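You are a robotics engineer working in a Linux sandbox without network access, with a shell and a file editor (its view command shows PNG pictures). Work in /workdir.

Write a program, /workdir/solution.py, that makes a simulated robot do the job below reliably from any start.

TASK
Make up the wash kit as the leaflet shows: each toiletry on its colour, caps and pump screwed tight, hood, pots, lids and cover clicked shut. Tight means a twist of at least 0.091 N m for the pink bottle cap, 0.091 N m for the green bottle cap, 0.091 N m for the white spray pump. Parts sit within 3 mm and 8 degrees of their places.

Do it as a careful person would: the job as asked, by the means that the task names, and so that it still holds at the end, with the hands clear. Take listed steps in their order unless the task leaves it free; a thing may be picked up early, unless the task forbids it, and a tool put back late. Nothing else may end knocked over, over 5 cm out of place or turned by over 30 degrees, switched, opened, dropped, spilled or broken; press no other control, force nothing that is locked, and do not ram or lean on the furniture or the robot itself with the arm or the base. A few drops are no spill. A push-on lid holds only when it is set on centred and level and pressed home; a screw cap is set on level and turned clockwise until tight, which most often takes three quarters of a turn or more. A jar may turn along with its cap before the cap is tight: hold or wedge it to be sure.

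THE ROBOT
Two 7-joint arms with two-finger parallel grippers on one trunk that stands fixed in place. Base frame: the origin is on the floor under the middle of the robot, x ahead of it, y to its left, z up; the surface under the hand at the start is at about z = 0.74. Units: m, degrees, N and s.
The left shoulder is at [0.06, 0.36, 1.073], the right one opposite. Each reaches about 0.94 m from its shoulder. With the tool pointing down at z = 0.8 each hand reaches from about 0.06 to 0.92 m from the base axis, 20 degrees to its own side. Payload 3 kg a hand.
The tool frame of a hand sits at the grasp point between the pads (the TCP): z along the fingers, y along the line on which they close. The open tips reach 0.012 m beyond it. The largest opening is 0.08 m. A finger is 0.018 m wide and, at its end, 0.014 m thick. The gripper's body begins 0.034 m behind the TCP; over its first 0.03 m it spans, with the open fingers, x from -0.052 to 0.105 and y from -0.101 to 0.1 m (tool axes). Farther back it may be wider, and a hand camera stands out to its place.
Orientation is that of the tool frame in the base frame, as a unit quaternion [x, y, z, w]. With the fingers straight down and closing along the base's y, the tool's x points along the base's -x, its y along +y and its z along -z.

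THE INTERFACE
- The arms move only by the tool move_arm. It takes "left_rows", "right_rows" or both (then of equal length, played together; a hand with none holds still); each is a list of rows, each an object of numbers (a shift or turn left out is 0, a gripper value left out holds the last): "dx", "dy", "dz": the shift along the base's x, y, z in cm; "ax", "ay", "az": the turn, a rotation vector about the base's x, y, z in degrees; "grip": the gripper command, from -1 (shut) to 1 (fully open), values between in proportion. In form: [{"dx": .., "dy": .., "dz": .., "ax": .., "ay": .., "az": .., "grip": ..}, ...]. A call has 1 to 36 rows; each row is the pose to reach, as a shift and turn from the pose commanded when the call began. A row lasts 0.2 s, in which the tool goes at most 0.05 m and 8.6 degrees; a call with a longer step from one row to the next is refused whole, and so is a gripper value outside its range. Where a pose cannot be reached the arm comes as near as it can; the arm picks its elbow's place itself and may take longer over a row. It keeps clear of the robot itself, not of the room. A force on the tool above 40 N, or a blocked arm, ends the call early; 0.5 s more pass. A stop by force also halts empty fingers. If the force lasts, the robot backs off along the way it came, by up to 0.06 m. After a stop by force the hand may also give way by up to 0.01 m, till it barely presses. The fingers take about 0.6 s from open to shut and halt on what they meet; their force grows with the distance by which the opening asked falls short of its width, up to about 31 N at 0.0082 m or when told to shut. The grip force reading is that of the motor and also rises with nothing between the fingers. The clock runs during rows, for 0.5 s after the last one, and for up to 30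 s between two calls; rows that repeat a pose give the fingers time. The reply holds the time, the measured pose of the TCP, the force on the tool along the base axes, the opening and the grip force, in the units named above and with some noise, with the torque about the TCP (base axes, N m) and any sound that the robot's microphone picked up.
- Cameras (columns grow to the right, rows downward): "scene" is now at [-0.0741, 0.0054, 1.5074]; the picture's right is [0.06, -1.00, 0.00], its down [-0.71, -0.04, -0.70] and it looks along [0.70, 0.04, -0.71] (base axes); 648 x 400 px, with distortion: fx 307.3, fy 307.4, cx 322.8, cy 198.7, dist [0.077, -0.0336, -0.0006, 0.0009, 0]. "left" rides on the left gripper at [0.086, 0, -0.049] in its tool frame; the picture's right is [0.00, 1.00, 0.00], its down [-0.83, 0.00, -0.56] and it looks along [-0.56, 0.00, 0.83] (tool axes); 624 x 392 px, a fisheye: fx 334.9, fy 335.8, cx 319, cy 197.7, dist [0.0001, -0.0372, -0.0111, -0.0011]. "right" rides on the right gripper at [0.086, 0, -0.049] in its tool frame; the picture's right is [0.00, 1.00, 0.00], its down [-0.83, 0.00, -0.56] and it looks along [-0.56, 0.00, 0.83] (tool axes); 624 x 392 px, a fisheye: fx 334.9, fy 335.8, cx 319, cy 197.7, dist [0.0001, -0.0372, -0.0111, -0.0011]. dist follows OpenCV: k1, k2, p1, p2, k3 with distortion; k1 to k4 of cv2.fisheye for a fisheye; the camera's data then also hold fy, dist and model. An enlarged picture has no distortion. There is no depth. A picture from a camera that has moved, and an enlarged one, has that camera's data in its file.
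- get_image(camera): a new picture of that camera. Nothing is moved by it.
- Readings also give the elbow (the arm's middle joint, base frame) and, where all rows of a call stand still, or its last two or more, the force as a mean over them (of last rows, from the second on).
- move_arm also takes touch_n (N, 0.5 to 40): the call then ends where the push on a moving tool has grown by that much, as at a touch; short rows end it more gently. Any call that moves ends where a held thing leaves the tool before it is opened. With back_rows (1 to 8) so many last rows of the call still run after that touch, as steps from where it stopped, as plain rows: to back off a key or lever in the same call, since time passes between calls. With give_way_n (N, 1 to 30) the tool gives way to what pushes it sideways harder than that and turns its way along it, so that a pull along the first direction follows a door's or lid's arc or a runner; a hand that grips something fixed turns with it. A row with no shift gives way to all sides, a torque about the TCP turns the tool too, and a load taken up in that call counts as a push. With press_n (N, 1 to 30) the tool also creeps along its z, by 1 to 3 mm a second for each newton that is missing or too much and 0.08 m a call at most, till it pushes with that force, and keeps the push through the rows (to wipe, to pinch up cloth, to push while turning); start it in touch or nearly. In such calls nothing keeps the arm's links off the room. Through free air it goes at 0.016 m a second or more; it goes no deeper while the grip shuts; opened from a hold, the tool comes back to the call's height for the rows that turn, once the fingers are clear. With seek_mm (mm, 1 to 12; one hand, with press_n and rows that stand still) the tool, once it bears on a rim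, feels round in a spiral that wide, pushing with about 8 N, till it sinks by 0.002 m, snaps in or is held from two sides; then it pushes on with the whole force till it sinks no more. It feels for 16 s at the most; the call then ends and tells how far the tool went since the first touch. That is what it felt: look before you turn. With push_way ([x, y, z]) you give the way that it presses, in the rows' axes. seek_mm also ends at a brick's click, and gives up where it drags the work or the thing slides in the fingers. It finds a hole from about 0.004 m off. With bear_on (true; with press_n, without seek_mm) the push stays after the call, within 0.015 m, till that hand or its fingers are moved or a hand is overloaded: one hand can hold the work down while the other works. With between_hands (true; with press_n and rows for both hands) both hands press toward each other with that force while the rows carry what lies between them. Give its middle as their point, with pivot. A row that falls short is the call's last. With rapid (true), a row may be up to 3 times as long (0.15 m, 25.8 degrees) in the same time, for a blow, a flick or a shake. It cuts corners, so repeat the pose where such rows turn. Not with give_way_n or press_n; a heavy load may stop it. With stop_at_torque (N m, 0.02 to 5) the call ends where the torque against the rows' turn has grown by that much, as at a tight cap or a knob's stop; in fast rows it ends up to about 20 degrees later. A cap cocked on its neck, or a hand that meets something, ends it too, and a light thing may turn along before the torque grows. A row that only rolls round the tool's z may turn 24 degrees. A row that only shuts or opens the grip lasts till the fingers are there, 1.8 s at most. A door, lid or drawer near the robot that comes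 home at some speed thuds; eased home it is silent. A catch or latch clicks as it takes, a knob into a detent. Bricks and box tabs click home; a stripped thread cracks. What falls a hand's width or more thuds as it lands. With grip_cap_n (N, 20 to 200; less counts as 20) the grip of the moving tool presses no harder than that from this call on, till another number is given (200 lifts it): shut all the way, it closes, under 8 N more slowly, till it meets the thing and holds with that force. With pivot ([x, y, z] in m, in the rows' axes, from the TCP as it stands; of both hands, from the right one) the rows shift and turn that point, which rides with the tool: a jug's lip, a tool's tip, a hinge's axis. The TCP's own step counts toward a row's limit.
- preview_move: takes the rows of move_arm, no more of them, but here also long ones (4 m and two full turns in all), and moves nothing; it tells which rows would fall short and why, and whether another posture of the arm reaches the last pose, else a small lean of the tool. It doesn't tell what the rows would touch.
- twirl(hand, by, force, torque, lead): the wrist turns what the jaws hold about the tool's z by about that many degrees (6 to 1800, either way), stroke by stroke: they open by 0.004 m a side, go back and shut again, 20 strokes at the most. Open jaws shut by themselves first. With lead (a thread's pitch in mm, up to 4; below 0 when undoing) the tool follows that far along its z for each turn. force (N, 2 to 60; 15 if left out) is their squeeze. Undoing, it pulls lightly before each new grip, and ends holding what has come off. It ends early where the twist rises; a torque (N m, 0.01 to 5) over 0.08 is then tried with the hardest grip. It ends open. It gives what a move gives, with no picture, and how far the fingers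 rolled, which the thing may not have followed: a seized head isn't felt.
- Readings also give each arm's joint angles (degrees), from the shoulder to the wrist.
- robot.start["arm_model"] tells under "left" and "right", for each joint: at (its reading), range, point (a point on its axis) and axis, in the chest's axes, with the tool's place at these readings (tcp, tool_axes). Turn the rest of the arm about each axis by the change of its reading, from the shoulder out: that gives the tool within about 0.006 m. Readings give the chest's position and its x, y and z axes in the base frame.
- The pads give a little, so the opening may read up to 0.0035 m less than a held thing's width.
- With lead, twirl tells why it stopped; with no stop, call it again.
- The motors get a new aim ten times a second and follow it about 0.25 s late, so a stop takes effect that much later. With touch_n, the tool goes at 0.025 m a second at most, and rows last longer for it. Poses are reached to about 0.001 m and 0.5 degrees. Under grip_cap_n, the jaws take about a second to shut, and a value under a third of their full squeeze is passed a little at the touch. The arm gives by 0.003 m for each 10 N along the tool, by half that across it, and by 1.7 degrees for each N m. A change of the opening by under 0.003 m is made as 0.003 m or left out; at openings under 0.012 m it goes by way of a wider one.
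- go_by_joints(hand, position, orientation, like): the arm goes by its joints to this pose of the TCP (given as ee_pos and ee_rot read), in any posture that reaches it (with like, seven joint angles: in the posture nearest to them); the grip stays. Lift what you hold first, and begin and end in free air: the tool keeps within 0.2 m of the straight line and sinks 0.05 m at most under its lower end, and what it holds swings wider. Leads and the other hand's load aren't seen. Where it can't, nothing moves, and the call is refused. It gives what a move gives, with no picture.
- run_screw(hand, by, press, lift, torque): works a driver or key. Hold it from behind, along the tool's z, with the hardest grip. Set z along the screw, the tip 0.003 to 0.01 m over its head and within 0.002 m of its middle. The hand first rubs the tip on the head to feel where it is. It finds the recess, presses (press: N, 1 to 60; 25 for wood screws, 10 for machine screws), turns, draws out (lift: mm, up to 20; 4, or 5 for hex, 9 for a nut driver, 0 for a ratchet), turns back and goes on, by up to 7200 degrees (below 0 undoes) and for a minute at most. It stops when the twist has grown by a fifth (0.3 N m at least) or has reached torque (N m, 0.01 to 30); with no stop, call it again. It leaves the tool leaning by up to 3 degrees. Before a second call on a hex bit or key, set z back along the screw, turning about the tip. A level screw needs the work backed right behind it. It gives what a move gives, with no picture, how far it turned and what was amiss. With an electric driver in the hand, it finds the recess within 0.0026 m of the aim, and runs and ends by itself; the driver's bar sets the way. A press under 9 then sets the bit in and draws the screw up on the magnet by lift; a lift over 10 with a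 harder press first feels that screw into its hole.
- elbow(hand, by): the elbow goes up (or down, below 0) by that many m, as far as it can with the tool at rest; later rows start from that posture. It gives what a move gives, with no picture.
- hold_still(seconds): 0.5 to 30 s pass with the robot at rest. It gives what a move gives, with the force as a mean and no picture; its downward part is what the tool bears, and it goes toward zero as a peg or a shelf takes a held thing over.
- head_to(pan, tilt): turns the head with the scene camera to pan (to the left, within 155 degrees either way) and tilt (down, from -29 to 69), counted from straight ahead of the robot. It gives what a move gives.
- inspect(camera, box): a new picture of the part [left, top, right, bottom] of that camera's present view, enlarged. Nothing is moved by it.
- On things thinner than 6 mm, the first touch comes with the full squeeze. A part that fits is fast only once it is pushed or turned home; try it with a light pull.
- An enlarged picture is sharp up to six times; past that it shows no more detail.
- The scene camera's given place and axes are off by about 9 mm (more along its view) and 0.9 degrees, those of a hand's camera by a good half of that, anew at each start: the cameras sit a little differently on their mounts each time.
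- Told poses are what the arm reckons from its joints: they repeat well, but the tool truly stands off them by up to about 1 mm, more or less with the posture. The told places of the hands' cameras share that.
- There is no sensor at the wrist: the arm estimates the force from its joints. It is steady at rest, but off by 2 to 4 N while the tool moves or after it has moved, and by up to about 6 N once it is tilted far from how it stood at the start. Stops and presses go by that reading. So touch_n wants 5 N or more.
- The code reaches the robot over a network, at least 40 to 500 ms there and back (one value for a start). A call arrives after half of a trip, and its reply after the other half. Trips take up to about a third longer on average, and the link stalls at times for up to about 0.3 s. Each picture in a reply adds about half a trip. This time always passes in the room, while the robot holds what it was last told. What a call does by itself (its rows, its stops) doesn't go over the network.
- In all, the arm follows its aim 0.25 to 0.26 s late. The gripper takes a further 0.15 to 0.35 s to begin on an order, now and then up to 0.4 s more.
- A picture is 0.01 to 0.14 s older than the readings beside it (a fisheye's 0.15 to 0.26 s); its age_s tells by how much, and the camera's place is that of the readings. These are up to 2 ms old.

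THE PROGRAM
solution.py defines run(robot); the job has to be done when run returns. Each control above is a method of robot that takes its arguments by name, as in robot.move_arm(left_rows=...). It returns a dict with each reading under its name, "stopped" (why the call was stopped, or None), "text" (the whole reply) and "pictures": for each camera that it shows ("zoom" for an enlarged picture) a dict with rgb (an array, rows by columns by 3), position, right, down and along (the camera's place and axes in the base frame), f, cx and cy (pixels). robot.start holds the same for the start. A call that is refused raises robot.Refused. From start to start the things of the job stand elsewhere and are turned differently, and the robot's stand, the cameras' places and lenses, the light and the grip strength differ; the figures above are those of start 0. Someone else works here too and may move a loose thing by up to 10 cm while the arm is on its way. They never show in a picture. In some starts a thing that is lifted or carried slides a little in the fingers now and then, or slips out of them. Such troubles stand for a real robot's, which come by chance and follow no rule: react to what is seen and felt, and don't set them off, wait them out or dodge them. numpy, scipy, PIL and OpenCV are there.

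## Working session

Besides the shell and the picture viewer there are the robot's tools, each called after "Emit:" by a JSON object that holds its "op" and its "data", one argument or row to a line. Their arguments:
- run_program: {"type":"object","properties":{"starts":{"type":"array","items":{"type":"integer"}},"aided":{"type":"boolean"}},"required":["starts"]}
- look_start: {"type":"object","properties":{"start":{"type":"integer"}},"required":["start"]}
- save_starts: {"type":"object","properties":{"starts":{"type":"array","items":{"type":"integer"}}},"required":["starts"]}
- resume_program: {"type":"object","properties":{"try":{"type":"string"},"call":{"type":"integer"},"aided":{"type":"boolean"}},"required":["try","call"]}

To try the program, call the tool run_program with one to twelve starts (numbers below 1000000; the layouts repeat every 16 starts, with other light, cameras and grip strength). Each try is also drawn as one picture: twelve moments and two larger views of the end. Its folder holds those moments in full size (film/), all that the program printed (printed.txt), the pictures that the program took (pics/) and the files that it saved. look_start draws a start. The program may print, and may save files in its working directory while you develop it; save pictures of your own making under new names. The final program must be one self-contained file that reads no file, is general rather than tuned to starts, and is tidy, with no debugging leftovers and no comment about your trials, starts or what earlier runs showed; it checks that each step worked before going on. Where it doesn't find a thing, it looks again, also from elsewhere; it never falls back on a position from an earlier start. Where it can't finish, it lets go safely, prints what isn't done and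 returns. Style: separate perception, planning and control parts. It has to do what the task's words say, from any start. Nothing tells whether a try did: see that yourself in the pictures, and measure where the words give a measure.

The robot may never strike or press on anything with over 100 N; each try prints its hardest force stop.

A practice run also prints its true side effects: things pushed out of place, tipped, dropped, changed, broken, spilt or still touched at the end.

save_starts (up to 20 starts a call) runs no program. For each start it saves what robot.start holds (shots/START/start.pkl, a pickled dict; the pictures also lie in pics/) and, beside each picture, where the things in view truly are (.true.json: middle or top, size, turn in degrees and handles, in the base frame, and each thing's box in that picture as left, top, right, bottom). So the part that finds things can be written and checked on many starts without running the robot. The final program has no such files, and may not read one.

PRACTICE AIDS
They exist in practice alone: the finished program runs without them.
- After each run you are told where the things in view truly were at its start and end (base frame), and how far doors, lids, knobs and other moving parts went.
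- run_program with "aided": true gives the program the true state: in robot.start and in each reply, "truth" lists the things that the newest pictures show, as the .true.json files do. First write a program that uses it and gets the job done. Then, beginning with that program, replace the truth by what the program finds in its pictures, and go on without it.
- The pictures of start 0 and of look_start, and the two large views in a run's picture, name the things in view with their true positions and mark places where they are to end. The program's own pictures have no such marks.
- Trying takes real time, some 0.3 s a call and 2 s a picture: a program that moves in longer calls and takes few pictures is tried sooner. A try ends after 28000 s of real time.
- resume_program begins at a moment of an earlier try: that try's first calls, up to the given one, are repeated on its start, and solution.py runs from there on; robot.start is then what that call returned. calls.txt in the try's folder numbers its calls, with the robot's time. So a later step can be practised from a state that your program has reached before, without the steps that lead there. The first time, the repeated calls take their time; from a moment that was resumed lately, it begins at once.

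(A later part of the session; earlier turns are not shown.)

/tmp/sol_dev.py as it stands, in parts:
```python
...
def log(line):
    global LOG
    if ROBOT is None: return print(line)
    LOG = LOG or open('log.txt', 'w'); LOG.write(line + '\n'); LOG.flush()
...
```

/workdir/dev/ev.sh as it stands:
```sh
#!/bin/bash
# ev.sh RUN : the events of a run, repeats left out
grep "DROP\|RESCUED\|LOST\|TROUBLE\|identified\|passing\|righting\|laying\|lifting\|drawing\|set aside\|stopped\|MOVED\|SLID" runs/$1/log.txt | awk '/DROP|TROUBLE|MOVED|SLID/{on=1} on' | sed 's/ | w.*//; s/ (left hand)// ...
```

```bash
cd /workdir && sed -n 2075,2363p solution.py
```

```text
class Handler:
    """Takes, carries, fits and fastens things."""

    def __init__(self, crew, lookout):
        self.crew, self.lookout, self.world = crew, lookout, crew.world

    def transfers(self, arm, name, goal, holds, symmetry, along=(), most=1):
        obstacles = self.crew.obstacles(arm, *self.world.stack(name), *along)
        return plan_transfers(arm.reach, obstacles, self.world.poses[name], goal, symmetry, holds, most)

    def agreed(self, arm, name, goal, holds, symmetry, along):
        """The best transfer that the arm itself agrees to, if there is one."""
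        for _, way in self.transfers(arm, name, goal, holds, symmetry, along, 6):
            take, put = (pose @ upright(yaw=spin) @ way.grasp for pose, spin in zip((self.world.poses[name], goal), way.spins))
            if arm.can_reach(take, put):
                return way

    def unhindered(self, name, ends, plan):
        """What a plan comes to. Where there is none, it finds the fewest loose parts without which there would be."""
        way = plan([])
        if way:
            return way
        gaps = {part: min(offset(self.world.poses[part], end) for end in ends) for part in self.world.loose() if part != name}
        parts = sorted((part for part in gaps if gaps[part] < 260), key=gaps.get)
        if not plan(parts):
            raise Blocked(name)
        for part in parts[::-1]:
            if plan([other for other in parts if other != part]):
                parts.remove(part)
        raise Blocked(name, parts, [footprint(SHAPES[name], end) + HAND_ROOM for end in ends])

    def choose(self, arm, name, goal, holds, symmetry, along=()):
        return self.unhindered(name, (self.world.poses[name], goal), lambda parts: self.agreed(arm, name, goal, holds, symmetry, [*along, *parts]))

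    def take(self, arm, name, way, mark=None):
        """Comes down on a thing and closes the fingers on it. mark: what shows where it is, if not itself."""
        def source():
            return self.world.poses[name] @ upright(yaw=way.spins[0])

        self.crew.travel(arm, raised(source() @ arm.centred(way.grasp), 25), way.hold.width + way.hold.play)
        self.lookout.glance(arm, mark or name)
        arm.move(raised(source() @ arm.centred(way.grasp), 12), speed=100)
        self.close_on(arm, name, way, source())

    def close_on(self, arm, name, way, source):
        """Feels the last of the way to a thing, closes the fingers, and notes how it sits in them."""
        hold, grasp = way.hold, arm.centred(way.grasp)
        tool = source @ grasp
        deepest = raised(tool, -hold.grope)
        if arm.feel(deepest, speed=25, force=8) and arm.feel(deepest, force=8) and distance(arm.pose, tool) > 2.5:
            raise Stopped(f"the fingers met something beside the {name}")
        error = apply(inverse(tool), arm.pose[:3, 3])
        arm.grip(hold.width - hold.squeeze)
        if not hold.width - 3.5 < arm.width < hold.width + 2.5 or arm.squeeze < 4:
            arm.grip(hold.width + hold.play)
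            raise Trouble(f"the fingers did not close on the {name}")
        in_hand = upright(-error[0], 0, -error[2]) @ inverse(grasp)
        arm.grasp = Grasp(name, hold, source, arm.width, in_hand, in_hand)

    def let_go(self, arm):
        hold, arm.grasp = arm.grasp.hold, None
        arm.grip(max(hold.width + hold.release, arm.width + 4))

    def nearest_arms(self, name):
        return sorted(self.crew.arms, key=lambda arm: -arm.reach.sign * self.world.poses[name][1, 3])

    def turning(self, name, without):
        """A way to turn a fallen part towards upright, or else to lay it where that can be done: (arm, transfer, goal)."""
        world, shape, pose = self.world, SHAPES[name], self.world.poses[name]
        for direct, arm in itertools.product((True, False), self.nearest_arms(name)):
            obstacles = self.crew.obstacles(arm, name, *without)
            spots = free_spots(arm.reach, shape, world.standing(name, arm.table), world.footprints(name).values(), 5)
            seats = [world.seat(name)] if shape is PUMP else spots
            for way, goal in (plan_righting(arm.reach, obstacles, shape, pose, seats) if direct
                              else plan_laying(arm.reach, obstacles, shape, pose, spots, seats)):
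                if self.crew.use(arm).can_reach(pose @ way.grasp, raised(goal, way.hold.drop) @ way.grasp):
                    return arm, way, goal

    def turn_over(self, name):
        """Brings a fallen part a step nearer to standing. The pump cannot stand, so it goes into its bottle."""
        if SHAPES[name] is PUMP:
            self.lookout.measure(self.crew.busy, FITTINGS[name].base)
        arm, way, goal = self.unhindered(name, [self.world.poses[name]], lambda parts: self.turning(name, parts))
        entry, rest = (FITTINGS[name].entry, FITTINGS[name].rest) if SHAPES[name] is PUMP and tilt_of(goal) < 1 else (0, 2)
        self.relay(self.crew.use(arm), name, way, goal, entry, rest)

    def relay(self, arm, name, way, goal, entry=0.0, rest=2.0):
        """Takes a part that lies anyhow and puts it down in another pose."""
        self.take(arm, name, way)
        self.carry(arm, goal, entry + way.hold.drop)
        self.lower(arm, goal, max(entry, way.hold.drop), rest, way.hold.drop)
        self.let_go(arm)
        self.world.poses[name], self.world.bases[name] = goal, FALLEN

    def lift_out(self, name):
        """Lifts a part that the fingers cannot get round out into the open, if enough of it stands out. Tells whether it did."""
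        world, shape, pose = self.world, SHAPES[name], self.world.poses[name]
        for arm in self.nearest_arms(name):
            spots = free_spots(arm.reach, shape, pose, world.footprints(name).values())
            for way, goal in itertools.islice(plan_lifting(arm.reach, self.crew.obstacles(arm, name), shape, pose, spots), 12):
                if self.crew.use(arm).can_reach(pose @ way.grasp, raised(goal, way.hold.drop) @ way.grasp):
                    self.relay(arm, name, way, goal)
                    return True

    def passing(self, name, without):
        """A way to pass a divider that lies flat from hand to hand and to stand it up: (giver, pinch, meeting, taker, transfer, goal)."""
        shape, pose, use = SHAPES[name], self.world.poses[name], self.crew.use
        for giver, taker in itertools.permutations(self.nearest_arms(name)):
            obstacles = self.crew.obstacles(taker, name, *without)
            spots = free_spots(taker.reach, shape, upright(*MEETING[:2], taker.table, 90), self.world.footprints(name, *without).values())
            for pinch, meeting, way in plan_handover(giver.reach, taker.reach, obstacles, shape, pose):
                goal = next(setting_down(taker.reach, obstacles, spots, way, meeting @ way.grasp), None)
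                if (goal is not None and use(giver).can_reach(pose @ pinch.grasp, meeting @ pinch.grasp)
                        and use(taker).can_reach(meeting @ way.grasp, goal @ way.grasp)):
                    return giver, pinch, meeting, taker, way, goal

    def hand_over(self, name):
        """Picks up a divider that lies flat by its edges, takes it by its faces with the other hand, and stands it on the table."""
        giver, pinch, meeting, taker, way, goal = self.unhindered(name, [self.world.poses[name]], lambda parts: self.passing(name, parts))
        self.take(self.crew.use(giver), name, pinch)
        self.crew.travel(giver, meeting @ inverse(giver.grasp.pose))
        held = giver.pose @ giver.grasp.pose
        far, near = (held @ upright(z=back) @ taker.centred(way.grasp) for back in (200, 20))
        try:
            self.crew.fly(taker, far)
            taker.move(far, near, speed=60, opening=way.hold.width + way.hold.play + 6)
            self.close_on(taker, name, way, held)
            self.let_go(giver)
            taker.grasp.source, self.crew.busy = goal, taker
        finally:
            empty = giver if self.crew.busy is taker else taker
            empty.move(empty.aim @ upright(z=-150), speed=60)
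            self.crew.park(empty)
        self.put_back(taker)

    def draw_clear(self, name):
        """Draws a part out into the open with the fingertips, unless it would take the case along."""
        world, pose = self.world, self.world.poses[name]
        sunk = world.gap_to_case(name) < -30 and apply(pose, SHAPES[name].middle)[2] < world.poses["case"][2, 3] + RIM
        for arm in [] if sunk else self.nearest_arms(name):
            for start, end in plan_drawing(arm.reach, self.crew.obstacles(arm, name), SHAPES[name], pose, world.footprints(name).values()):
                if self.crew.use(arm).can_reach(start, end):
                    self.crew.travel(arm, raised(start, 18), 0)
                    arm.feel(raised(start, -12), force=5)
                    depth = arm.pose[2, 3] - start[2, 3] - 2.5
                    arm.move(raised(start, depth), raised(end, depth), speed=25)
                    arm.move(raised(end, 10), speed=25)
                    world.poses[name], world.bases[name] = end @ inverse(start) @ pose, FALLEN
                    return self.lookout.look_over(arm, start, end)
        raise Trouble(f"there is no way to get at the {name}")

    def drag(self, arm, name, goal, holds, along=()):
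        """Slides a thing over the table."""
        self.take(arm, name, self.choose(arm, name, goal, holds, 360, along))
        tool = goal @ inverse(arm.grasp.pose)
        arm.move(raised(tool, arm.aim[2, 3] - tool[2, 3]), speed=50)
        self.let_go(arm)

    def shift(self, arm, name, step, spin):
        """Lifts a packed stack by one of its parts, just off the floor, and sets it down moved and turned by so much."""
        def goal():
            return upright(*step) @ self.world.poses[name] @ upright(yaw=spin)

        holds = [replace(hold, turns=hold.turns if SHAPES[name].period else ANY_TURN) for hold in HOLDS[SHAPES[name]]]
        self.take(arm, name, self.choose(arm, name, goal(), holds, 360))
        tool = goal() @ inverse(arm.grasp.pose)
        arm.move(raised(arm.aim, 2), raised(tool, 2), speed=60)
        arm.settle(raised(tool, 2), 0.45, 0)
        arm.feel(raised(tool, -0.5))
        self.world.put(name, goal())
        self.let_go(arm)

    def carry(self, arm, goal, entry):
        """Brings what has just been taken over a pose."""
        self.lookout.watch_hold(arm)
        self.crew.travel(arm, raised(goal, entry + SLIDE + 2) @ inverse(arm.grasp.pose))
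        self.lookout.watch_hold(arm)

    def lower(self, arm, goal, entry, rest=0.0, drop=0.0):
        """Lowers what is held to a pose. Where it lands on an edge, it tries again a little to each side."""
        arm.clicked = False
        for nudge in NUDGES:
            aimed = upright(*nudge) @ goal
            tool = aimed @ inverse(arm.grasp.pose)
            path = [pose @ inverse(arm.grasp.pose) for pose in way_in(SHAPES[arm.grasp.name], aimed, entry)]
            arm.move(path[0], speed=80)
            arm.settle(path[0])
            arm.feel(*path[1:], raised(tool, drop or -3))
            if arm.pose[2, 3] - tool[2, 3] > max(rest, drop) + 1.5:
                arm.feel(raised(tool, drop)) if drop else arm.bear([tool] * 6, 9)
            if arm.pose[2, 3] - tool[2, 3] < max(rest, drop) + 2 or arm.clicked:
                return tool
            arm.move(raised(arm.pose, 4), speed=40)
            self.lookout.watch_hold(arm)
        raise Trouble(f"the {arm.grasp.name} does not go in")

    def push(self, arm, tool, forces):
        """Pushes down ever harder, until something clicks."""
        for force in forces:
            if not arm.clicked:
                arm.bear([tool] * 6, force)
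        arm.ease(tool)

    def rub(self, arm, start, end, radius):
        """Draws a lid that lies askew along under a light push, and then round in a spiral, so that it drops into place."""
        arm.bear([start] * 2 + arm.reach.between(start, end, np.linspace(0, 1, 8)), 5)
        if arm.pose[2, 3] - end[2, 3] > 1:
            circles = [radius * min(1, 3 * s, 6 - 6 * s) * turn("z", 900 * s)[:2, 0] for s in np.linspace(0, 1, 34)]
            arm.bear([upright(*shift) @ end for shift in circles] + [end] * 2, 5)

    def press_home(self, arm, name, lying, forces):
        """Presses on the top of a part with the fingertips. Tells whether it clicked."""
        seat, top, arm.clicked = self.world.seat(name), upright(z=SHAPES[name].height), False
        askew = wrap(yaw_of(lying) - yaw_of(seat), SHAPES[name].period) if SHAPES[name].period else 0
        start, opening = upright(*(lying @ top)[:3, 3], yaw_of(seat) + askew), 22 * name.endswith(" pot")
        for tool in plan_push(arm.reach, self.crew.obstacles(arm, *self.world.stack(name)), (seat @ top)[:3, 3], opening):
            if arm.can_reach(tool):
                home = arm.centred(tool)
                tool = start @ inverse(seat @ top) @ home
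                self.crew.travel(arm, raised(tool, 18), opening)
                arm.feel(raised(tool, home[2, 3] - tool[2, 3] - 2))
                for radius in (0, 2.5, 4):
                    if radius:
                        self.rub(arm, tool, home, radius)
                        tool = home
                    if arm.pose[2, 3] - home[2, 3] < ASKEW:
                        self.push(arm, tool, forces)
                    if arm.clicked or arm.pose[2, 3] - home[2, 3] < (0.5 if forces is PUSHES else 1.5):
                        return arm.clicked
                arm.ease(tool)
                raise Trouble(f"the {name} does not go home")
        raise Trouble(f"there is no way to press the {name}")

    def screw(self, arm, goal, turned=0.0):
        """Turns what is held clockwise under a push that keeps the bottle still, until the twist rises twice running."""
        height = inverse(arm.grasp.taken)[2, 3]
        axis = apply(arm.grasp.taken, (0, 0, height))

        def tool(heading):
            return make_pose(goal[:3, 3] + (0, 0, height), attitude(heading)) @ upright(*-axis)

        middle = arm.reach.bearing(goal[:3, 3]) - 45 * arm.reach.sign
        heading, stops = arm.reach.unwound(arm.pose)[0], 0
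        straight = arm.grasp.pose is arm.grasp.taken
        while stops < (2 if turned > 620 else 4) and turned < 1200:
            if heading < middle - STROKE / 2 + 30 or not straight:
                arm.ease(tool(heading) if straight else arm.pose)
                arm.grip(arm.grasp.hold.width + 9)
                level = raised(tool(heading), max(0, THREAD - turned / TURN_PER_MM))
                arm.move(level)
                heading, straight = middle + STROKE / 2, True
                arm.move(raised(tool(heading), level[2, 3] - tool(heading)[2, 3]))
                arm.grip(0)
            push = 20 if turned < 900 else 30
            arm.bear([tool(heading)] * 4, push)
            arm.bear([tool(h) for h in np.arange(heading - 7, middle - STROKE / 2, -7)], push, stop_at_torque=SCREW_TWIST)
            advance = heading - arm.reach.unwound(arm.pose)[0]
            stops = bool(arm.stopped) * (1 + stops * (advance < 25))
            heading, turned = heading - advance, turned + advance
        above = arm.pose[2, 3] - tool(heading)[2, 3]
        arm.ease(tool(heading))
        if above > 2.5:
            raise Trouble(f"the {arm.grasp.name} does not screw down")

    def put_back(self, arm):
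        """Returns what the hand holds to where it was taken from, unless it is in the kit already.
        If it catches on the way, it is set down where it is."""
        name, tool = arm.grasp.name, arm.grasp.source @ inverse(arm.grasp.pose)
        if self.world.is_packed(name):
            arm.ease(arm.pose)
            return self.let_go(arm)
        if offset(arm.pose, tool) > 8:
            over = raised(tool, 80 if SHAPES[name] is PUMP else 35)
            try:
                self.crew.travel(arm, over, doubt=30)
            except Stopped as stop:
                arm.feel(raised(arm.pose, -170), speed=25)
                self.let_go(arm)
                raise Missing(name) from stop
            arm.settle(over)
        arm.feel(raised(tool, -2), speed=20)
        if SHAPES[name] in DIVIDERS:
            arm.bear([tool] * 6, 10)
            arm.ease(tool)
        if self.world.has_fallen(name):
            self.world.poses[name] = arm.grasp.source
        self.let_go(arm)
```

```bash
cd /workdir && grep -n "note(" src/4_control.py | cut -c1-170; echo; grep -h -i -E "screw|stroke" runs/061_start154/log.txt | cut -c1-200 | head -30
```

```text
112:            note("  unwound", self.side, self.joints, self.stopped)
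244:            note("calibrated", arm.side, len(sightings), case, max(offset(s.pose, case) for _, s in sightings), arm.camera.mount_error[:3, 3], arm.camera.focus)
294:        note("    seated", seated.support, seated.pose)
305:            note("    option", option[0].support, option[0].merit, option[0].pose, tilt_of(option[0].pose), list(option[2].values())[:1])
308:            note("  identified", name := next(iter(poses)), poses[name], sighting.support, bases.get(name), name=name, pose=poses[name] @ upright(z=SHAPES[name].heigh
328:            note("  examine", name, view=view)
332:            note("  kept", name, kept.support, kept.pose, tilt_of(kept.pose))
368:            note("touched", arm.side, level, arm.table, tool)
384:            note("  search", name, view=views[-1])
402:        note("  look over", view=view)
406:                note("    still", name, confirm([view], shape, pose, clutter).support)
408:                    note("  MOVED", name)
431:        note("  saw", name, sighting.pose, sighting.support, "moved", (sighting.pose - guess)[:3, 3], wrap(yaw_of(sighting.pose) - yaw_of(guess)),
464:            note("  lies", name, sighting.support, inverse(self.world.seat(name)) @ sighting.pose, tilt_of(sighting.pose), view=view, sighting=sighting)
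474:            note("  label", name, yaw, name=name, pose=None if yaw is None else upright(*pose[:3, 3], yaw))
499:            note("  in hand", grasp.name, sighting.support, apply(inverse(tool) @ sighting.pose, shape.middle) - apply(grasp.taken, shape.middle), turn_between(tool @
504:            note(arm=arm, held=grasp.name, first=True)
511:        note(arm=arm, held=grasp.name)
512:        note("  carried", grasp.name, still, view=view)
517:                note("  SLID", slid.support, shift, turn_between(first, slid.pose), view=view, sighting=slid)
541:                note("  plan", name, arm.side, _, "take", angles_of(take), "put", angles_of(put), "at", way.grasp[:3, 3], "drop", way.hold.drop)
577:            note("  met", (arm.pose - tool)[:3, 3], arm=arm)
581:        note("  took", name, "error", error, arm.squeeze, arm=arm)
605:                    note("  righting" if direct else "  laying", name, arm.side, "take", angles_of(pose @ way.grasp), "put", angles_of(goal @ way.grasp), "tilts", til
631:                    note("  lifting", name, arm.side, "take", angles_of(pose @ way.grasp), "put", angles_of(goal @ way.grasp), tilt_of(pose), way.grasp[:3, 3], goal, 
645:                    note("  passing", giver.side, "pinch", angles_of(pose @ pinch.grasp), angles_of(meeting @ pinch.grasp), pinch.grasp[:3, 3],
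678:                    note("  drawing", name, angles_of(start), (end - start)[:2, 3], depth, arm=arm)
680:                    note("  drawn", arm=arm)
704:        note("  shifted", (arm.pose - tool)[:3, 3], arm=arm)
723:            note("  over", (arm.pose - path[0])[:3, 3], turn_between(path[0], arm.pose))
725:            note("  lowered", (arm.pose - tool)[:3, 3], turn_between(tool, arm.pose), arm=arm)
728:                note("  urged", (arm.pose - tool)[:3, 3], arm=arm)
740:                note("  pressed", force, (arm.pose - tool)[:3, 3], arm=arm)
749:        note("  rubbed", (arm.pose - end)[:3, 3], arm=arm)
758:                note("  push", angles_of(tool))
763:                note("  touched", (arm.pose - home)[:3, 3], arm=arm)
802:            note("  turned", turned, stops, (arm.pose - tool(heading))[:3, 3], arm=arm)
```

```bash
cd /workdir && sed -n 1573,1786p solution.py; cat dev/all.sh
```

```text
# ======================================================================================
# Control
# ======================================================================================

DEAD_BAND = np.array([0.65, 0.65, 0.65, 0.3, 0.3, 0.3])
GIVE, DRIFT = 0.62, 0.11  # mm for each newton of downward push: upward, and away from the shoulder


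@dataclass
class Grasp:
    """What a hand holds. taken, pose: the thing in the tool's frame, at first and now; source: where it stood."""
    name: str
    hold: Hold
    source: np.ndarray
    width: float
    taken: np.ndarray
    pose: np.ndarray
    first_look: np.ndarray = None


class Arm:
    """One arm with its gripper and camera. centre: where along the tool's y the fingers truly meet."""

    def __init__(self, robot, side):
        self.robot, self.side = robot, side
        self.reach = Reach(1 if side == "left" else -1)
        self.grasp, self.clicked = None, False
        self.read(robot.start)
        self.camera = Camera(robot.start["pictures"][side], self.pose)
        self.aim, self.table, self.centres, self.first_joints = self.pose, NOMINAL_TABLE, [], self.joints

    @property
    def centre(self):
        return float(np.median(self.centres or [0]))

    @property
    def is_contorted(self):
        """Whether the shoulder has gone over into its mirrored posture, in which the elbow tends to hang low."""
        return abs(self.joints[[0, 2]]).max() > 90

    def centred(self, grasp):
        return grasp @ upright(y=-self.centre)

    def ask(self, control, **arguments):
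        try:
            return getattr(self.robot, control)(**arguments)
        except self.robot.Refused as refusal:
            raise Trouble(f"the robot refused: {refusal}") from refusal

    def read(self, reply):
        def value(name):
            return np.array(reply[f"{self.side}_{name}"], float)

        self.pose = make_pose(1000 * value("ee_pos"), Rotation.from_quat(value("ee_rot")).as_matrix())
        self.width, self.squeeze = 1000 * float(value("gripper_width")), float(value("gripper_force"))
        self.force, self.joints, self.reply, self.stopped = value("wrist_force"), value("joint angles"), reply, reply["stopped"]
        for sound in re.findall(r"\b(click|snap|pop)\b", reply["text"]):
            self.clicked = sound != "pop"

    def reckon(self, aim):
        """Keeps track of the commanded pose, which the arm follows within a dead band."""
        gap = 0.9 * np.clip(np.r_[(aim - self.pose)[:3, 3], turn_between(self.pose, aim)], -DEAD_BAND, DEAD_BAND)
        self.aim = make_pose(self.pose[:3, 3] + gap[:3], twist(gap)[:3, :3] @ self.pose[:3, :3])

    def rows(self, poses):
        """Poses as shifts and turns from the commanded one. A turn counts on past half a circle."""
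        rows, last = [], np.zeros(3)
        for pose in poses:
            turned = turn_between(self.aim, pose)
            last = turned * (1 - 360 / np.linalg.norm(turned)) if np.linalg.norm(turned - last) > 180 else turned
            rows.append(dict(zip(("dx", "dy", "dz", "ax", "ay", "az"), map(float, (*(pose - self.aim)[:3, 3] / 10, *last)))))
        return rows

    def play(self, poses, opening=None, wait=0, **options):
        rows = self.rows(poses)
        if opening is not None:
            rows[wait]["grip"] = float(np.clip(opening / 40 - 1, -1, 1))
        self.read(self.ask("move_arm", **{f"{self.side}_rows": rows}, **options))
        self.reckon(poses[-1])
        if any("out of reach" in key for key in self.reply):
            raise Trouble(f"the {self.side} hand fell short")
        if self.grasp and opening is None and "left the tool" in str(self.stopped):
            raise Missing(self.grasp.name)

    def can_reach(self, *tools):
        """Asks the arm whether it can come down to poses, one after the other."""
        corners = [raised(tool, lift) for tool in tools for lift in (80, 0, 80)]
        poses = [pose for start, end in zip([self.aim] + corners, corners)
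                 for pose in self.reach.between(start, end, np.linspace(0, 1, 2 + int(self.reach.sweep(start, end)[1] / 60))[1:])]
        reply = self.ask("preview_move", **{f"{self.side}_rows": self.rows(poses)})
        return not any("fall short" in key for key in reply)

    def move(self, *corners, speed=200.0, opening=None):
        """Goes through poses in eased lines, in free air; a list of poses is a curve. The fingers move from the first pose on."""
        poses, wait, start = [], None, self.aim
        for corner in corners:
            line = [start] + (corner if isinstance(corner, list) else [corner])
            poses, start = poses + self.reach.paced(line, speed) + line[-1:] * bool(self.grasp), line[-1]
            wait = len(poses) if wait is None else wait
        poses.append(start)
        for first in range(0, len(poses), 36):
            self.play(poses[first:first + 36], opening if first <= wait < first + 36 else None, wait - first)
            if self.stopped:
                raise Stopped(f"the {self.side} hand was stopped: {self.stopped}")

    def unwind(self):
        """Comes back to the posture of the start, if it can, with the tool where it is."""
        with suppress(Trouble):
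            self.read(self.ask("go_by_joints", hand=self.side, position=list(self.reply[f"{self.side}_ee_pos"]),
                               orientation=list(self.reply[f"{self.side}_ee_rot"]), like=self.first_joints.tolist()))
            self.aim = self.pose

    def settle(self, pose, within=0.35, aside=3.0):
        """Comes up to a pose afresh until the dead band leaves the tool close to it."""
        for attempt in range(5):
            if offset(self.pose, pose) < within:
                break
            self.play([upright(*aside * turn("z", 45 + 90 * attempt)[:2, 0], 3) @ pose, pose, pose])

    def feel(self, *corners, speed=12.0, force=6.0):
        """Goes slowly through poses, or until it touches. Tells whether it touched."""
        poses = []
        for start, end in zip((self.aim,) + corners, corners):
            count = int(np.clip(np.ceil(distance(start, end) / speed * 5), 2, 36 // len(corners)))
            poses += self.reach.between(start, end, np.linspace(0, 1, count + 1)[1:])
        self.play(poses, touch_n=force)
        return bool(self.stopped)

    def grip(self, opening):
        self.play([self.aim], opening)

    def bear(self, poses, force, **options):
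        """Goes through poses, whatever their height, while it pushes down."""
        inward = -DRIFT * force * turn("z", self.reach.bearing(self.pose[:3, 3]))[:2, 0]
        poses = [upright(*inward, self.aim[2, 3] - pose[2, 3]) @ pose for pose in poses]
        self.play(poses, press_n=force, push_way=[0, 0, -1], **options)
        if not self.stopped:
            self.aim = raised(poses[-1], self.pose[2, 3] - GIVE * self.force[2] - poses[-1][2, 3])

    def ease(self, pose):
        """Takes the push off again."""
        self.bear([pose] * 6, 4)
        self.play([raised(pose, self.pose[2, 3] - pose[2, 3])])

    def look(self, points):
        """An enlarged picture that holds the points."""
        reply = self.ask("inspect", camera=self.side, box=self.camera.box_round(self.pose, points))
        return View(reply["pictures"]["zoom"], self.camera)

    def in_view(self):
        """Points on what the hand itself brings into its camera's view."""
        held = [apply(self.grasp.pose, SHAPES[self.grasp.name].points)] if self.grasp else []
        return apply(self.pose, np.vstack([finger_points(self.width)] + held))


class Crew:
    """The two arms, which take turns over the table."""

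    def __init__(self, robot, world):
        self.arms = self.left, self.right = Arm(robot, "left"), Arm(robot, "right")
        self.world, self.busy = world, self.left

    def obstacles(self, arm, *without):
        return Obstacles(self.world.cloud(*without), arm.table)

    def use(self, arm):
        """Makes way for an arm by parking the other."""
        if self.busy is not arm or arm.is_contorted and not arm.grasp:
            self.park(self.busy)
        self.busy = arm
        return arm

    def arm_for(self, y):
        return self.use(self.left if y > 0 else self.right)

    def park(self, arm):
        rest = make_pose((400, 520 * arm.reach.sign, 1000), DOWN)
        if distance(arm.aim, rest) > 5:
            self.fly(arm, rest)
        if arm.is_contorted:
            arm.unwind()

    def travel(self, arm, goal, opening=None, doubt=0.0):
        """Moves a hand round all that is known. doubt: how much lower than it seems its load may hang."""
        if arm.grasp:
            load = apply(upright(z=doubt) @ arm.grasp.pose, SHAPES[arm.grasp.name].points)
            arm.move(*plan_carry(arm.reach, self.obstacles(arm, arm.grasp.name), arm.aim, goal, arm.width, load), speed=120)
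        else:
            arm.move(*plan_way(arm.reach, self.obstacles(arm), arm.aim, goal, max(arm.width, opening or 0)), opening=opening)

    def fly(self, arm, goal):
        """Moves to a high pose, above all that may stand on the table."""
        height = max(arm.aim[2, 3], goal[2, 3])
        arm.move(raised(arm.aim, height - arm.aim[2, 3]), raised(goal, height - goal[2, 3]), goal)


SEARCH_ORDER = ("cover", "pink bottle", "green bottle", "blue bottle", "rack", "stand", "tube", "orange pot", "purple pot",
                "pot lid", "soap holder", "soap lid", "soap", "pink cap", "green cap", "hood")
OVERVIEWS = ((950, 280, 0, 38), (810, 290, 0, 30), (640, 370, 0, 25), (620, 130, 0, 25), (730, 0, -20, 34))  # x, y, heading, slant
FURTHER_VIEWS = ((760, 110, -70, 25), (590, 130, 70, 20), (600, 420, -70, 20), (780, 400, 50, 28))
CALIBRATION = ((70, 40, 260, 0), (20, 48, 290, 0), (0, 34, 340, 130), (0, 34, 340, -130),  # swing, slant, span, aside
               (-40, 25, 240, 0), (-85, 42, 270, 0), (-130, 25, 250, 0), (-175, 10, 260, 0))
SURE = 0.55
GRIPPED, SLIDING, STILL = (1, 1, 0.25, 0.1, 0.5, 0.3), (0.15, 0.3, 4, 0.2, 2, 0.5), (0.02,) * 6


def surroundings(points, margin):
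    """The corners of an upright prism that holds the points with a margin."""
    low, high = points.min(axis=0), points.max(axis=0)
    around = np.vstack([points[:, :2] + margin * way for way in BEARINGS.T[::15]])
    around = cv2.convexHull(around.astype(np.float32))[:, 0]
    return np.vstack([np.c_[around, np.full(len(around), z)] for z in (low[2], high[2] + margin / 2)])


#!/bin/bash
# all.sh NNN : troubles of all starts of a run
for d in /workdir/runs/$1_start*; do echo "=== $(basename $d) $(grep -h review $d/log.txt | awk '{printf "%s ", $NF}')"; W=${W:-130} /workdir/dev/ev.sh $(basename $d) | grep -v "identified\|TRUE SLIDE\|^$" | head -${N:-10}; done
```

```bash
cd /workdir && grep -h "  turned" runs/061_start154/log.txt | cut -c1-260; sed -n 780,810p src/4_control.py; cat dev/ev.sh; ls dev | tr '\n' ' '
```

```text
#351   turned 69.80 0 [1.0 0.1 4.4] | w26.2 f[0.5 -3.0 19.4] 
#359   turned 111.70 1 [0.4 -0.6 4.7] | w26.2 f[1.4 -1.8 2.0] twist
#361   turned 307.99 0 [1.2 1.2 2.8] | w26.2 f[-0.7 -1.5 18.7] 
#369   turned 545.92 0 [1.5 0.3 1.0] | w26.2 f[0.1 -3.7 20.7] 
#377   turned 733.05 1 [0.7 1.3 -0.5] | w26.2 f[-2.0 -0.7 2.9] twist
#379   turned 734.31 2 [1.7 1.4 -0.8] | w26.2 f[0.1 -1.4 2.6] twist
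#420   turned 77.07 0 [0.8 0.2 4.0] | w26.2 f[1.3 -2.9 17.1] 
#428   turned 315.14 0 [1.3 0.5 1.8] | w26.6 f[-0.3 -2.1 19.9] 
#436   turned 552.99 0 [0.9 0.4 -0.1] | w26.6 f[1.3 -2.9 19.7] 
#444   turned 727.78 1 [1.2 -0.5 -1.1] | w26.6 f[1.3 -2.3 2.0] twist
#446   turned 737.30 2 [0.6 0.9 -1.2] | w26.6 f[-0.1 -1.0 2.0] twist
#485   turned 76.71 0 [1.1 0.1 4.1] | w26.2 f[-1.5 -2.7 20.5] 
#493   turned 99.00 1 [1.2 0.2 4.3] | w26.6 f[-1.2 -2.9 3.0] twist
#495   turned 316.61 0 [1.3 0.5 1.9] | w26.6 f[1.3 -2.3 20.1] 
#503   turned 554.40 0 [1.7 -0.5 0.7] | w26.2 f[1.3 -2.0 20.2] 
#511   turned 724.05 1 [0.7 1.6 -0.5] | w26.6 f[0.6 -1.3 1.6] twist
#513   turned 729.53 2 [1.8 0.2 -1.1] | w26.6 f[0.4 -3.6 2.3] twist

        def tool(heading):
            return make_pose(goal[:3, 3] + (0, 0, height), attitude(heading)) @ upright(*-axis)

        middle = arm.reach.bearing(goal[:3, 3]) - 45 * arm.reach.sign
        heading, stops = arm.reach.unwound(arm.pose)[0], 0
        straight = arm.grasp.pose is arm.grasp.taken
        while stops < (2 if turned > 620 else 4) and turned < 1200:
            if heading < middle - STROKE / 2 + 30 or not straight:
                arm.ease(tool(heading) if straight else arm.pose)
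                arm.grip(arm.grasp.hold.width + 9)
                level = raised(tool(heading), max(0, THREAD - turned / TURN_PER_MM))
                arm.move(level)
                heading, straight = middle + STROKE / 2, True
                arm.move(raised(tool(heading), level[2, 3] - tool(heading)[2, 3]))
                arm.grip(0)
            push = 20 if turned < 900 else 30
            arm.bear([tool(heading)] * 4, push)
            arm.bear([tool(h) for h in np.arange(heading - 7, middle - STROKE / 2, -7)], push, stop_at_torque=SCREW_TWIST)
            advance = heading - arm.reach.unwound(arm.pose)[0]
            stops = bool(arm.stopped) * (1 + stops * (advance < 25))
            heading, turned = heading - advance, turned + advance
            note("  turned", turned, stops, (arm.pose - tool(heading))[:3, 3], arm=arm)
        above = arm.pose[2, 3] - tool(heading)[2, 3]
        arm.ease(tool(heading))
        if above > 2.5:
            raise Trouble(f"the {arm.grasp.name} does not screw down")

    def put_back(self, arm):
        """Returns what the hand holds to where it was taken from, unless it is in the kit already.
        If it catches on the way, it is set down where it is."""
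#!/bin/bash
# ev.sh RUN : the events of a run, repeats left out
grep "DROP\|RESCUED\|LOST\|TROUBLE\|identified\|passing\|righting\|laying\|lifting\|drawing\|set aside\|stopped\|MOVED\|SLID" runs/$1/log.txt | awk '/DROP|TROUBLE|MOVED|SLID/{on=1} on' | sed 's/ | w.*//; s/ (left hand)//; s/; the commanded.*//' | awk '{k=$0; sub(/^#[0-9]+ /,"",k); if (k ~ /identified/) {k2=$2 $3 $4; if (k2==last) next; last=k2} else last=""; if (seen[k]++<2) print}' | cut -c1-${W:-150}
all.sh cal1.pkl calx.py ck.py col.py col2.py devrun.py drops.py drops2.py dry.py dry2.sh dryfall.py e_lid.py e_lid2.py ends.py ev.sh final.py final_a.py final_b.py final_c.py final_d.py geo1.py geo2.py geo3.py geo4.py geox.py h.pkl lay.py layouts.pkl leaf.py lg.sh lib0.py mont.py p.py sheet.py surv.py t1.py t111.py t2.py t3.py t4.py t5.py t72.py tfall.py tlift.py tp.py tright.py truth.py tslide.py x1.py 
```

```bash
cd /workdir && cat > /tmp/scr.py <<'E'
import glob,re,numpy as np
ends=[]
for f in sorted(glob.glob('runs/05[0-9]_*/log.txt')+glob.glob('runs/06[01]_*/log.txt')):
    seq=[]
    for l in open(f):
        m=re.match(r'#(\d+)\s+turned ([-\d.]+) (\d+) \[(.*?)\].*?\] ?(.*)$',l)
        if m: seq.append((int(m[1]),float(m[2]),int(m[3]),float(m[4].split()[2]),m[5].strip()))
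    groups=[]
    for s in seq:
        if not groups or s[0]-groups[-1][-1][0]>14: groups.append([])
        groups[-1].append(s)
    for g in groups: ends.append((f.split('/')[1],)+g[-1])
t=np.array([e[2] for e in ends]); z=np.array([e[4] for e in ends])
print(len(ends),'turned pct',np.percentile(t,[0,1,5,50,95,99,100]).round(),'z',np.percentile(z,[0,1,5,50,95,99,100]))
for e in ends:
    if e[3]<2 or not 660<e[2]<800 or e[4]>0.6 or e[5]!='twist': print(e)
E
python3 /tmp/scr.py; grep -n "SCREW_TWIST\|^THREAD\|PUSHES =" solution.py | head
```

```text
116 turned pct [672. 703. 722. 747. 851. 861. 914.] z [-2.7   -2.485 -2.2   -0.8    0.225  0.585  0.6  ]
('050_start73', 532, 861.76, 2, -2.4, 'twist')
('056_start104', 525, 811.96, 2, -1.6, 'twist')
('057_start112', 360, 810.35, 2, 0.0, 'twist')
('057_start115', 350, 823.32, 2, -0.2, 'twist')
('057_start117', 476, 804.73, 2, -0.5, 'twist')
('057_start119', 365, 851.01, 2, -2.7, 'twist')
('057_start122', 375, 852.59, 2, -2.4, 'twist')
('060_start134', 419, 851.53, 2, -0.6, 'twist')
('060_start139', 626, 807.29, 2, -0.5, 'twist')
('060_start149', 630, 804.48, 2, -1.4, 'twist')
('060_start152', 454, 856.19, 2, -0.7, 'twist')
('060_start153', 381, 825.51, 2, -1.9, 'twist')
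('061_start157', 389, 913.74, 2, -2.4, 'twist')
('061_start158', 467, 802.42, 2, 0.1, 'twist')
('061_start159', 411, 806.5, 2, -0.1, 'twist')
('061_start160', 448, 814.93, 2, -0.8, 'twist')
('061_start164', 381, 852.18, 2, -0.2, 'twist')
2070:STROKE, SCREW_TWIST, THREAD, TURN_PER_MM, ASKEW = 240, 0.2, 5.5, 130, 3.0
2071:PUSHES = (8, 14, 19, 23, 27, 30)
2330:            arm.bear([tool(h) for h in np.arange(heading - 7, middle - STROKE / 2, -7)], push, stop_at_torque=SCREW_TWIST)
```

```bash
cd /workdir && python3 - <<'E'
import glob,os,cv2,numpy as np
ims=[]
for run,ks in (('runs/062_start171',(-9,-2,-1)),('runs/062_start169',(-9,-2,-1))):
    fs=sorted(glob.glob(run+'/pics/*_zoom.png'),key=lambda f:int(os.path.basename(f).split('_')[0]))
    ims.append(np.hstack([cv2.resize(cv2.imread(fs[k]),(620,620),interpolation=cv2.INTER_AREA) for k in ks]))
cv2.imwrite('/tmp/s4.png',np.vstack(ims))
E
```

```text
(no output)
```

View /tmp/s4.png

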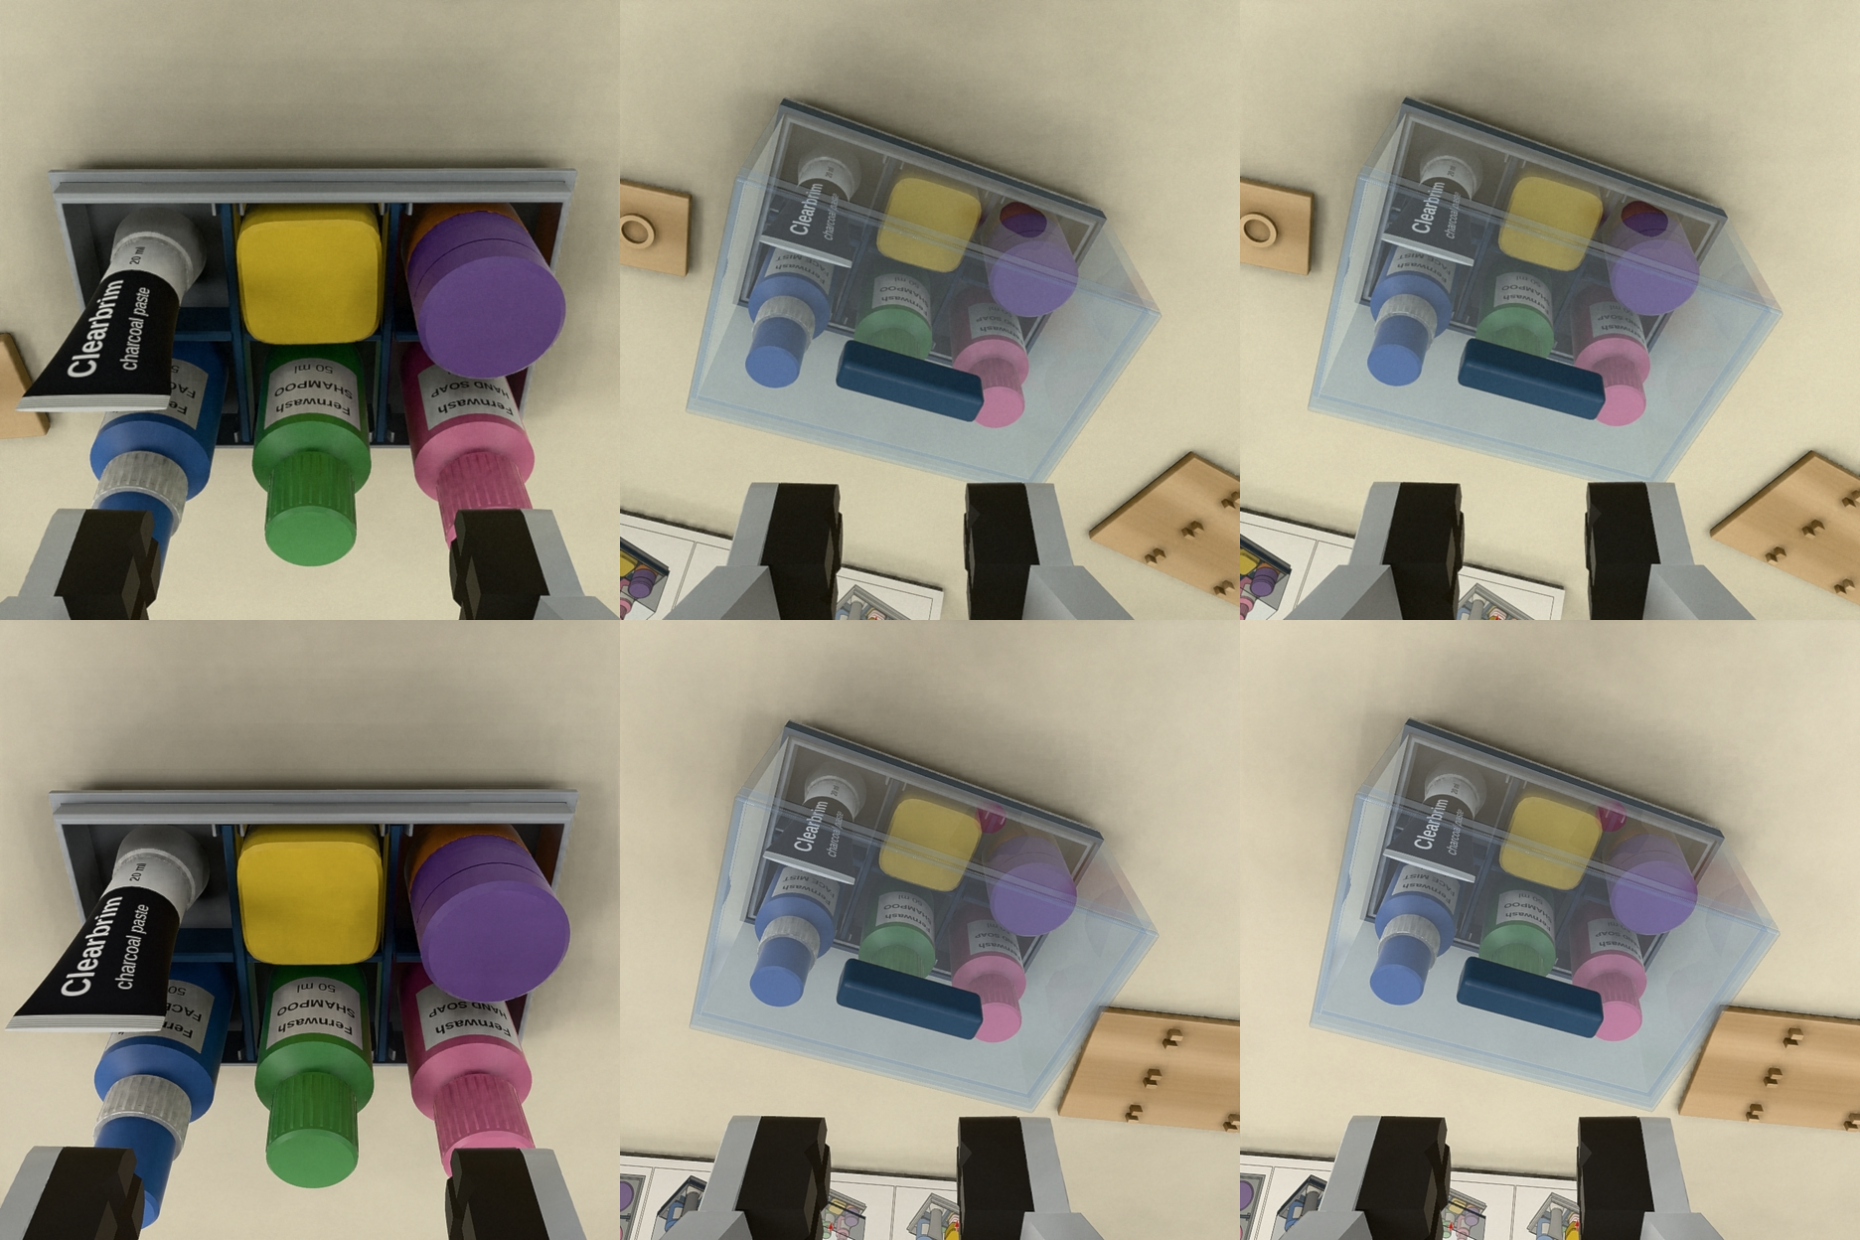

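```bash
cd /workdir && cp -r src src_v9 && sed -n 1207,1272p solution.py && sed -n 1381,1404p solution.py && cat dev/p.py && cat dev/dryfall.py | head -60
```

```text
def taking_cost(reach, obstacles, tool, opening):
    """The cost of coming down to a pose with the very tips of the fingers clear."""
    cost = reach.cost(tool)
    if cost == np.inf or obstacles.hand_gap(tool @ upright(z=TIP - FINGER[0, 5]), opening) < 0.3:
        return np.inf
    return cost + room_cost(obstacles.hand_gap(tool, opening, APPROACH), 4, 0.8) / 3


def fallen_grasps(reach, obstacles, shape, pose):
    """Ways, each after its cost, to take a fallen thing with the fingers closing level and square to its axis."""
    sides = sorted(range(0, 360, shape.period or 10), key=lambda side: abs((pose @ upright(yaw=side))[2, 1]))
    sides = [90, 270] if shape is TUBE else range(0, 360, shape.period or 30) if abs(pose[2, 2]) > 0.99 else sides[:2]
    obstacles, ways = obstacles.near(pose[:3, 3], 330), []
    for side, (height, width), pitch, (x, z) in itertools.product(sides, FALLS[shape].waists, range(0, 360, 6), PAD_SPOTS):
        grasp = upright(z=height, yaw=side) @ make_pose(rotation=attitude(0, pitch)) @ upright(-x, 0, -z)
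        if (pose @ grasp)[2, 2] < -0.4 and box_gaps(apply(inverse(grasp), shape.points[::5]), BODY).min() > 1.5:
            for play in (14, 6):
                cost = taking_cost(reach, obstacles, pose @ grasp, width + play) + (abs(x) + z) / 6 + (14 - play) / 3
                if cost < np.inf:
                    widest = np.ptp(apply(inverse(grasp), shape.points)[:, 1])
                    ways.append((cost, side, Transfer(Hold(width, (), play=play, squeeze=4.5, release=widest + 8 - width), grasp, (0, 0))))
                    break
    return sorted(ways, key=lambda way: way[0])


def plan_righting(reach, obstacles, shape, pose, spots):
    """Ways to turn a fallen thing onto its foot at one of some spots, or onto its side if it is upside down:
    (transfer, goal), best first. The hand turns about the line on which its fingers close."""
    def cost(option):
        way, lean, spot = option["way"], option["lean"], option["spot"]
        room, option["spin"] = best_spin(reach, obstacles, raised(spot, way.hold.drop), 0, lean @ way.grasp,
                                         way.hold.width + way.hold.release, pose @ way.grasp)
        put = spot @ upright(yaw=option["spin"]) @ lean @ way.grasp
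        return room if room < np.inf and reach.passes(pose @ way.grasp, put) else np.inf

    fall, table, options = FALLS[shape], Obstacles(np.zeros((0, 3)), obstacles.table), []
    obstacles = obstacles.near(pose[:3, 3], 600)
    tilts, slack = ((0,), fall.steady) if tilt_of(pose) < 125 else ((fall.tilts[0], -fall.tilts[0]), 16)
    for least, side, way in fallen_grasps(reach, obstacles, shape, pose):
        for tilt, left in itertools.product(tilts, (0, 0.5, -0.5, 1, -1) if slack else (0,)):
            lean = resting(shape, turn("zy", (-side, tilt + left * slack)))
            tool = spots[0] @ lean @ way.grasp
            drop = max(0, 0.4 * fall.drop - table.hand_gap(tool @ upright(z=TIP - FINGER[0, 5]), 0))
            if drop < fall.drop and tool[2, 2] < -0.3:
                dropping = replace(way, hold=replace(way.hold, drop=drop))
                options += [(least + 3 * abs(left) + 4 * drop / fall.drop + k, dict(way=dropping, lean=lean, spot=spot))
                            for k, spot in enumerate(spots)]
    best = cheapest(sorted(options, key=lambda option: option[0])[:300], cost, 6)
    return [(option["way"], option["spot"] @ upright(yaw=option["spin"]) @ option["lean"]) for _, option in best]


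def plan_laying(reach, obstacles, shape, pose, spots, seats):
    """Ways to move a fallen thing, as it lies, to one of some spots from which it can be righted at one of some seats."""
    tilt, grasps = min(FALLS[shape].tilts, key=lambda tilt: abs(tilt - tilt_of(pose))), fallen_grasps(reach, obstacles, shape, pose)
    for spot, yaw in itertools.product(spots if grasps else [], (90, 135, 45, 180, -90, 0)):
        frame, near = upright(*spot[:3, 3], yaw * reach.sign), obstacles.near(spot[:3, 3], 330)
        goals = [(way, frame @ resting(shape, turn("zy", (flip - side, tilt)))) for _, side, way in grasps[:150] for flip in (0, 180)]
        ways = cheapest([(k / 30 + 4 * tilt_of(DOWN @ (goal @ way.grasp)[:3, :3]) / 45, (way, goal)) for k, (way, goal) in enumerate(goals)
                         if (goal @ way.grasp)[2, 2] < -0.5],
                        lambda option: taking_cost(reach, near, option[1] @ option[0].grasp, option[0].hold.width + option[0].hold.release))
        for _, (way, goal) in ways:
            if ((offset(goal, pose) > 25 or goal[:3, 2] @ pose[:3, 2] < 0.95) and Obstacles(near.points, -np.inf).gap(goal, shape.box) > 8
                    and reach.passes(pose @ way.grasp, goal @ way.grasp) and plan_righting(reach, obstacles, shape, goal, seats)):
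                yield way, goal


def footprint(shape, *poses):
    """How far a thing, swept through poses, reaches along each bearing."""
    return np.max([(apply(pose, shape.points)[:, :2] @ BEARINGS).max(axis=0) for pose in poses], axis=0)


def floor_gap(first, second):
    """The distance between footprints; below 0 where they overlap."""
    return (-first - np.roll(second, BEARINGS.shape[1] // 2, axis=-1)).max(axis=-1)


def free_spots(reach, shape, pose, footprints, most=10):
    """Poses on the table, well apart, at which a thing stands clear of all others; those that are near and roomy come first."""
    grid = np.array(list(itertools.product(range(550, 860, 10), reach.sign * np.arange(-160, 560, 10))), float)
    shifts, stretch = grid - pose[:2, 3], np.maximum(np.linalg.norm(grid - reach.shoulder[:2], axis=1) - 700, 0)
    prints = footprint(shape, pose) + shifts @ BEARINGS
    gaps = np.min([floor_gap(prints, other) for other in footprints], axis=0) * ((prints - TABLE_TOP).max(axis=1) < 0)
    costs = np.linalg.norm(shifts, axis=1) - 3 * np.minimum(gaps, 80) + 4 * stretch
    chosen = []
    for k in np.argsort(costs):
        if len(chosen) < most and gaps[k] > 12 and stretch[k] < 90 and all(np.linalg.norm(shifts[k] - other) > 35 for other in chosen):
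            chosen.append(shifts[k])
    return [upright(*shift) @ pose for shift in chosen]


import re
def sub(f, a, b, n=1):
    s=open(f).read(); assert s.count(a)>=1, (f,a); assert n==0 or s.count(a)==n, (f,a,s.count(a)); open(f,'w').write(s.replace(a,b))
"""dry run in which parts fall: dryfall.py SEED"""
import sys; sys.path.insert(0,'/workdir/dev')
from dry import *
import dry as D
rng=np.random.default_rng(int(sys.argv[1]))
done=set(); names=sys.argv[2:] 
carry0=S.Handler.carry
def carry(self,arm,goal,entry):
    name=arm.grasp.name
    if name in done or name=='cover' or names and name not in names: return carry0(self,arm,goal,entry)
    done.add(name); raise Missing(name)
S.Handler.carry=carry
def search(self,name):
    w=self.world; shape=SHAPES[name]
    for k in range(500):
        a,b=w.poses[name][:2,3],w.poses['case'][:2,3]
        p=upright(*(a+rng.random()*(b-a)+rng.normal(0,30+k/5,2)),740,rng.uniform(0,360))@resting(shape,turn('x',rng.choice(FALLS[shape].tilts)))
        if min(floor_gap(footprint(shape,p),o) for o in w.footprints(name).values())>12: break
    w.poses[name],w.bases[name]=p,FALLEN; LINES.append('FELL %s %s %.0f'%(name,fmt(p),tilt_of(p)))
S.Lookout.search=search
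def examine(self,arm,name):
    w=self.world; w.poses[name],w.bases[name]=w.place_of(name,w.poses[name] if tilt_of(w.poses[name])>35 else righted(w.poses[name]),740.0); return Sighting(w.poses[name],1.0)
S.Lookout.examine=examine
co=S.Handler.close_on
def close_on(self,arm,name,way,src): arm.expect=way.hold.width; co(self,arm,name,way,src)
S.Handler.close_on=close_on
job=dry(int(sys.argv[1]))
print('\n'.join(l[:170] for l in LINES if l[0]!=' ' or any(k in l for k in ('righting','laying','passing'))))
```

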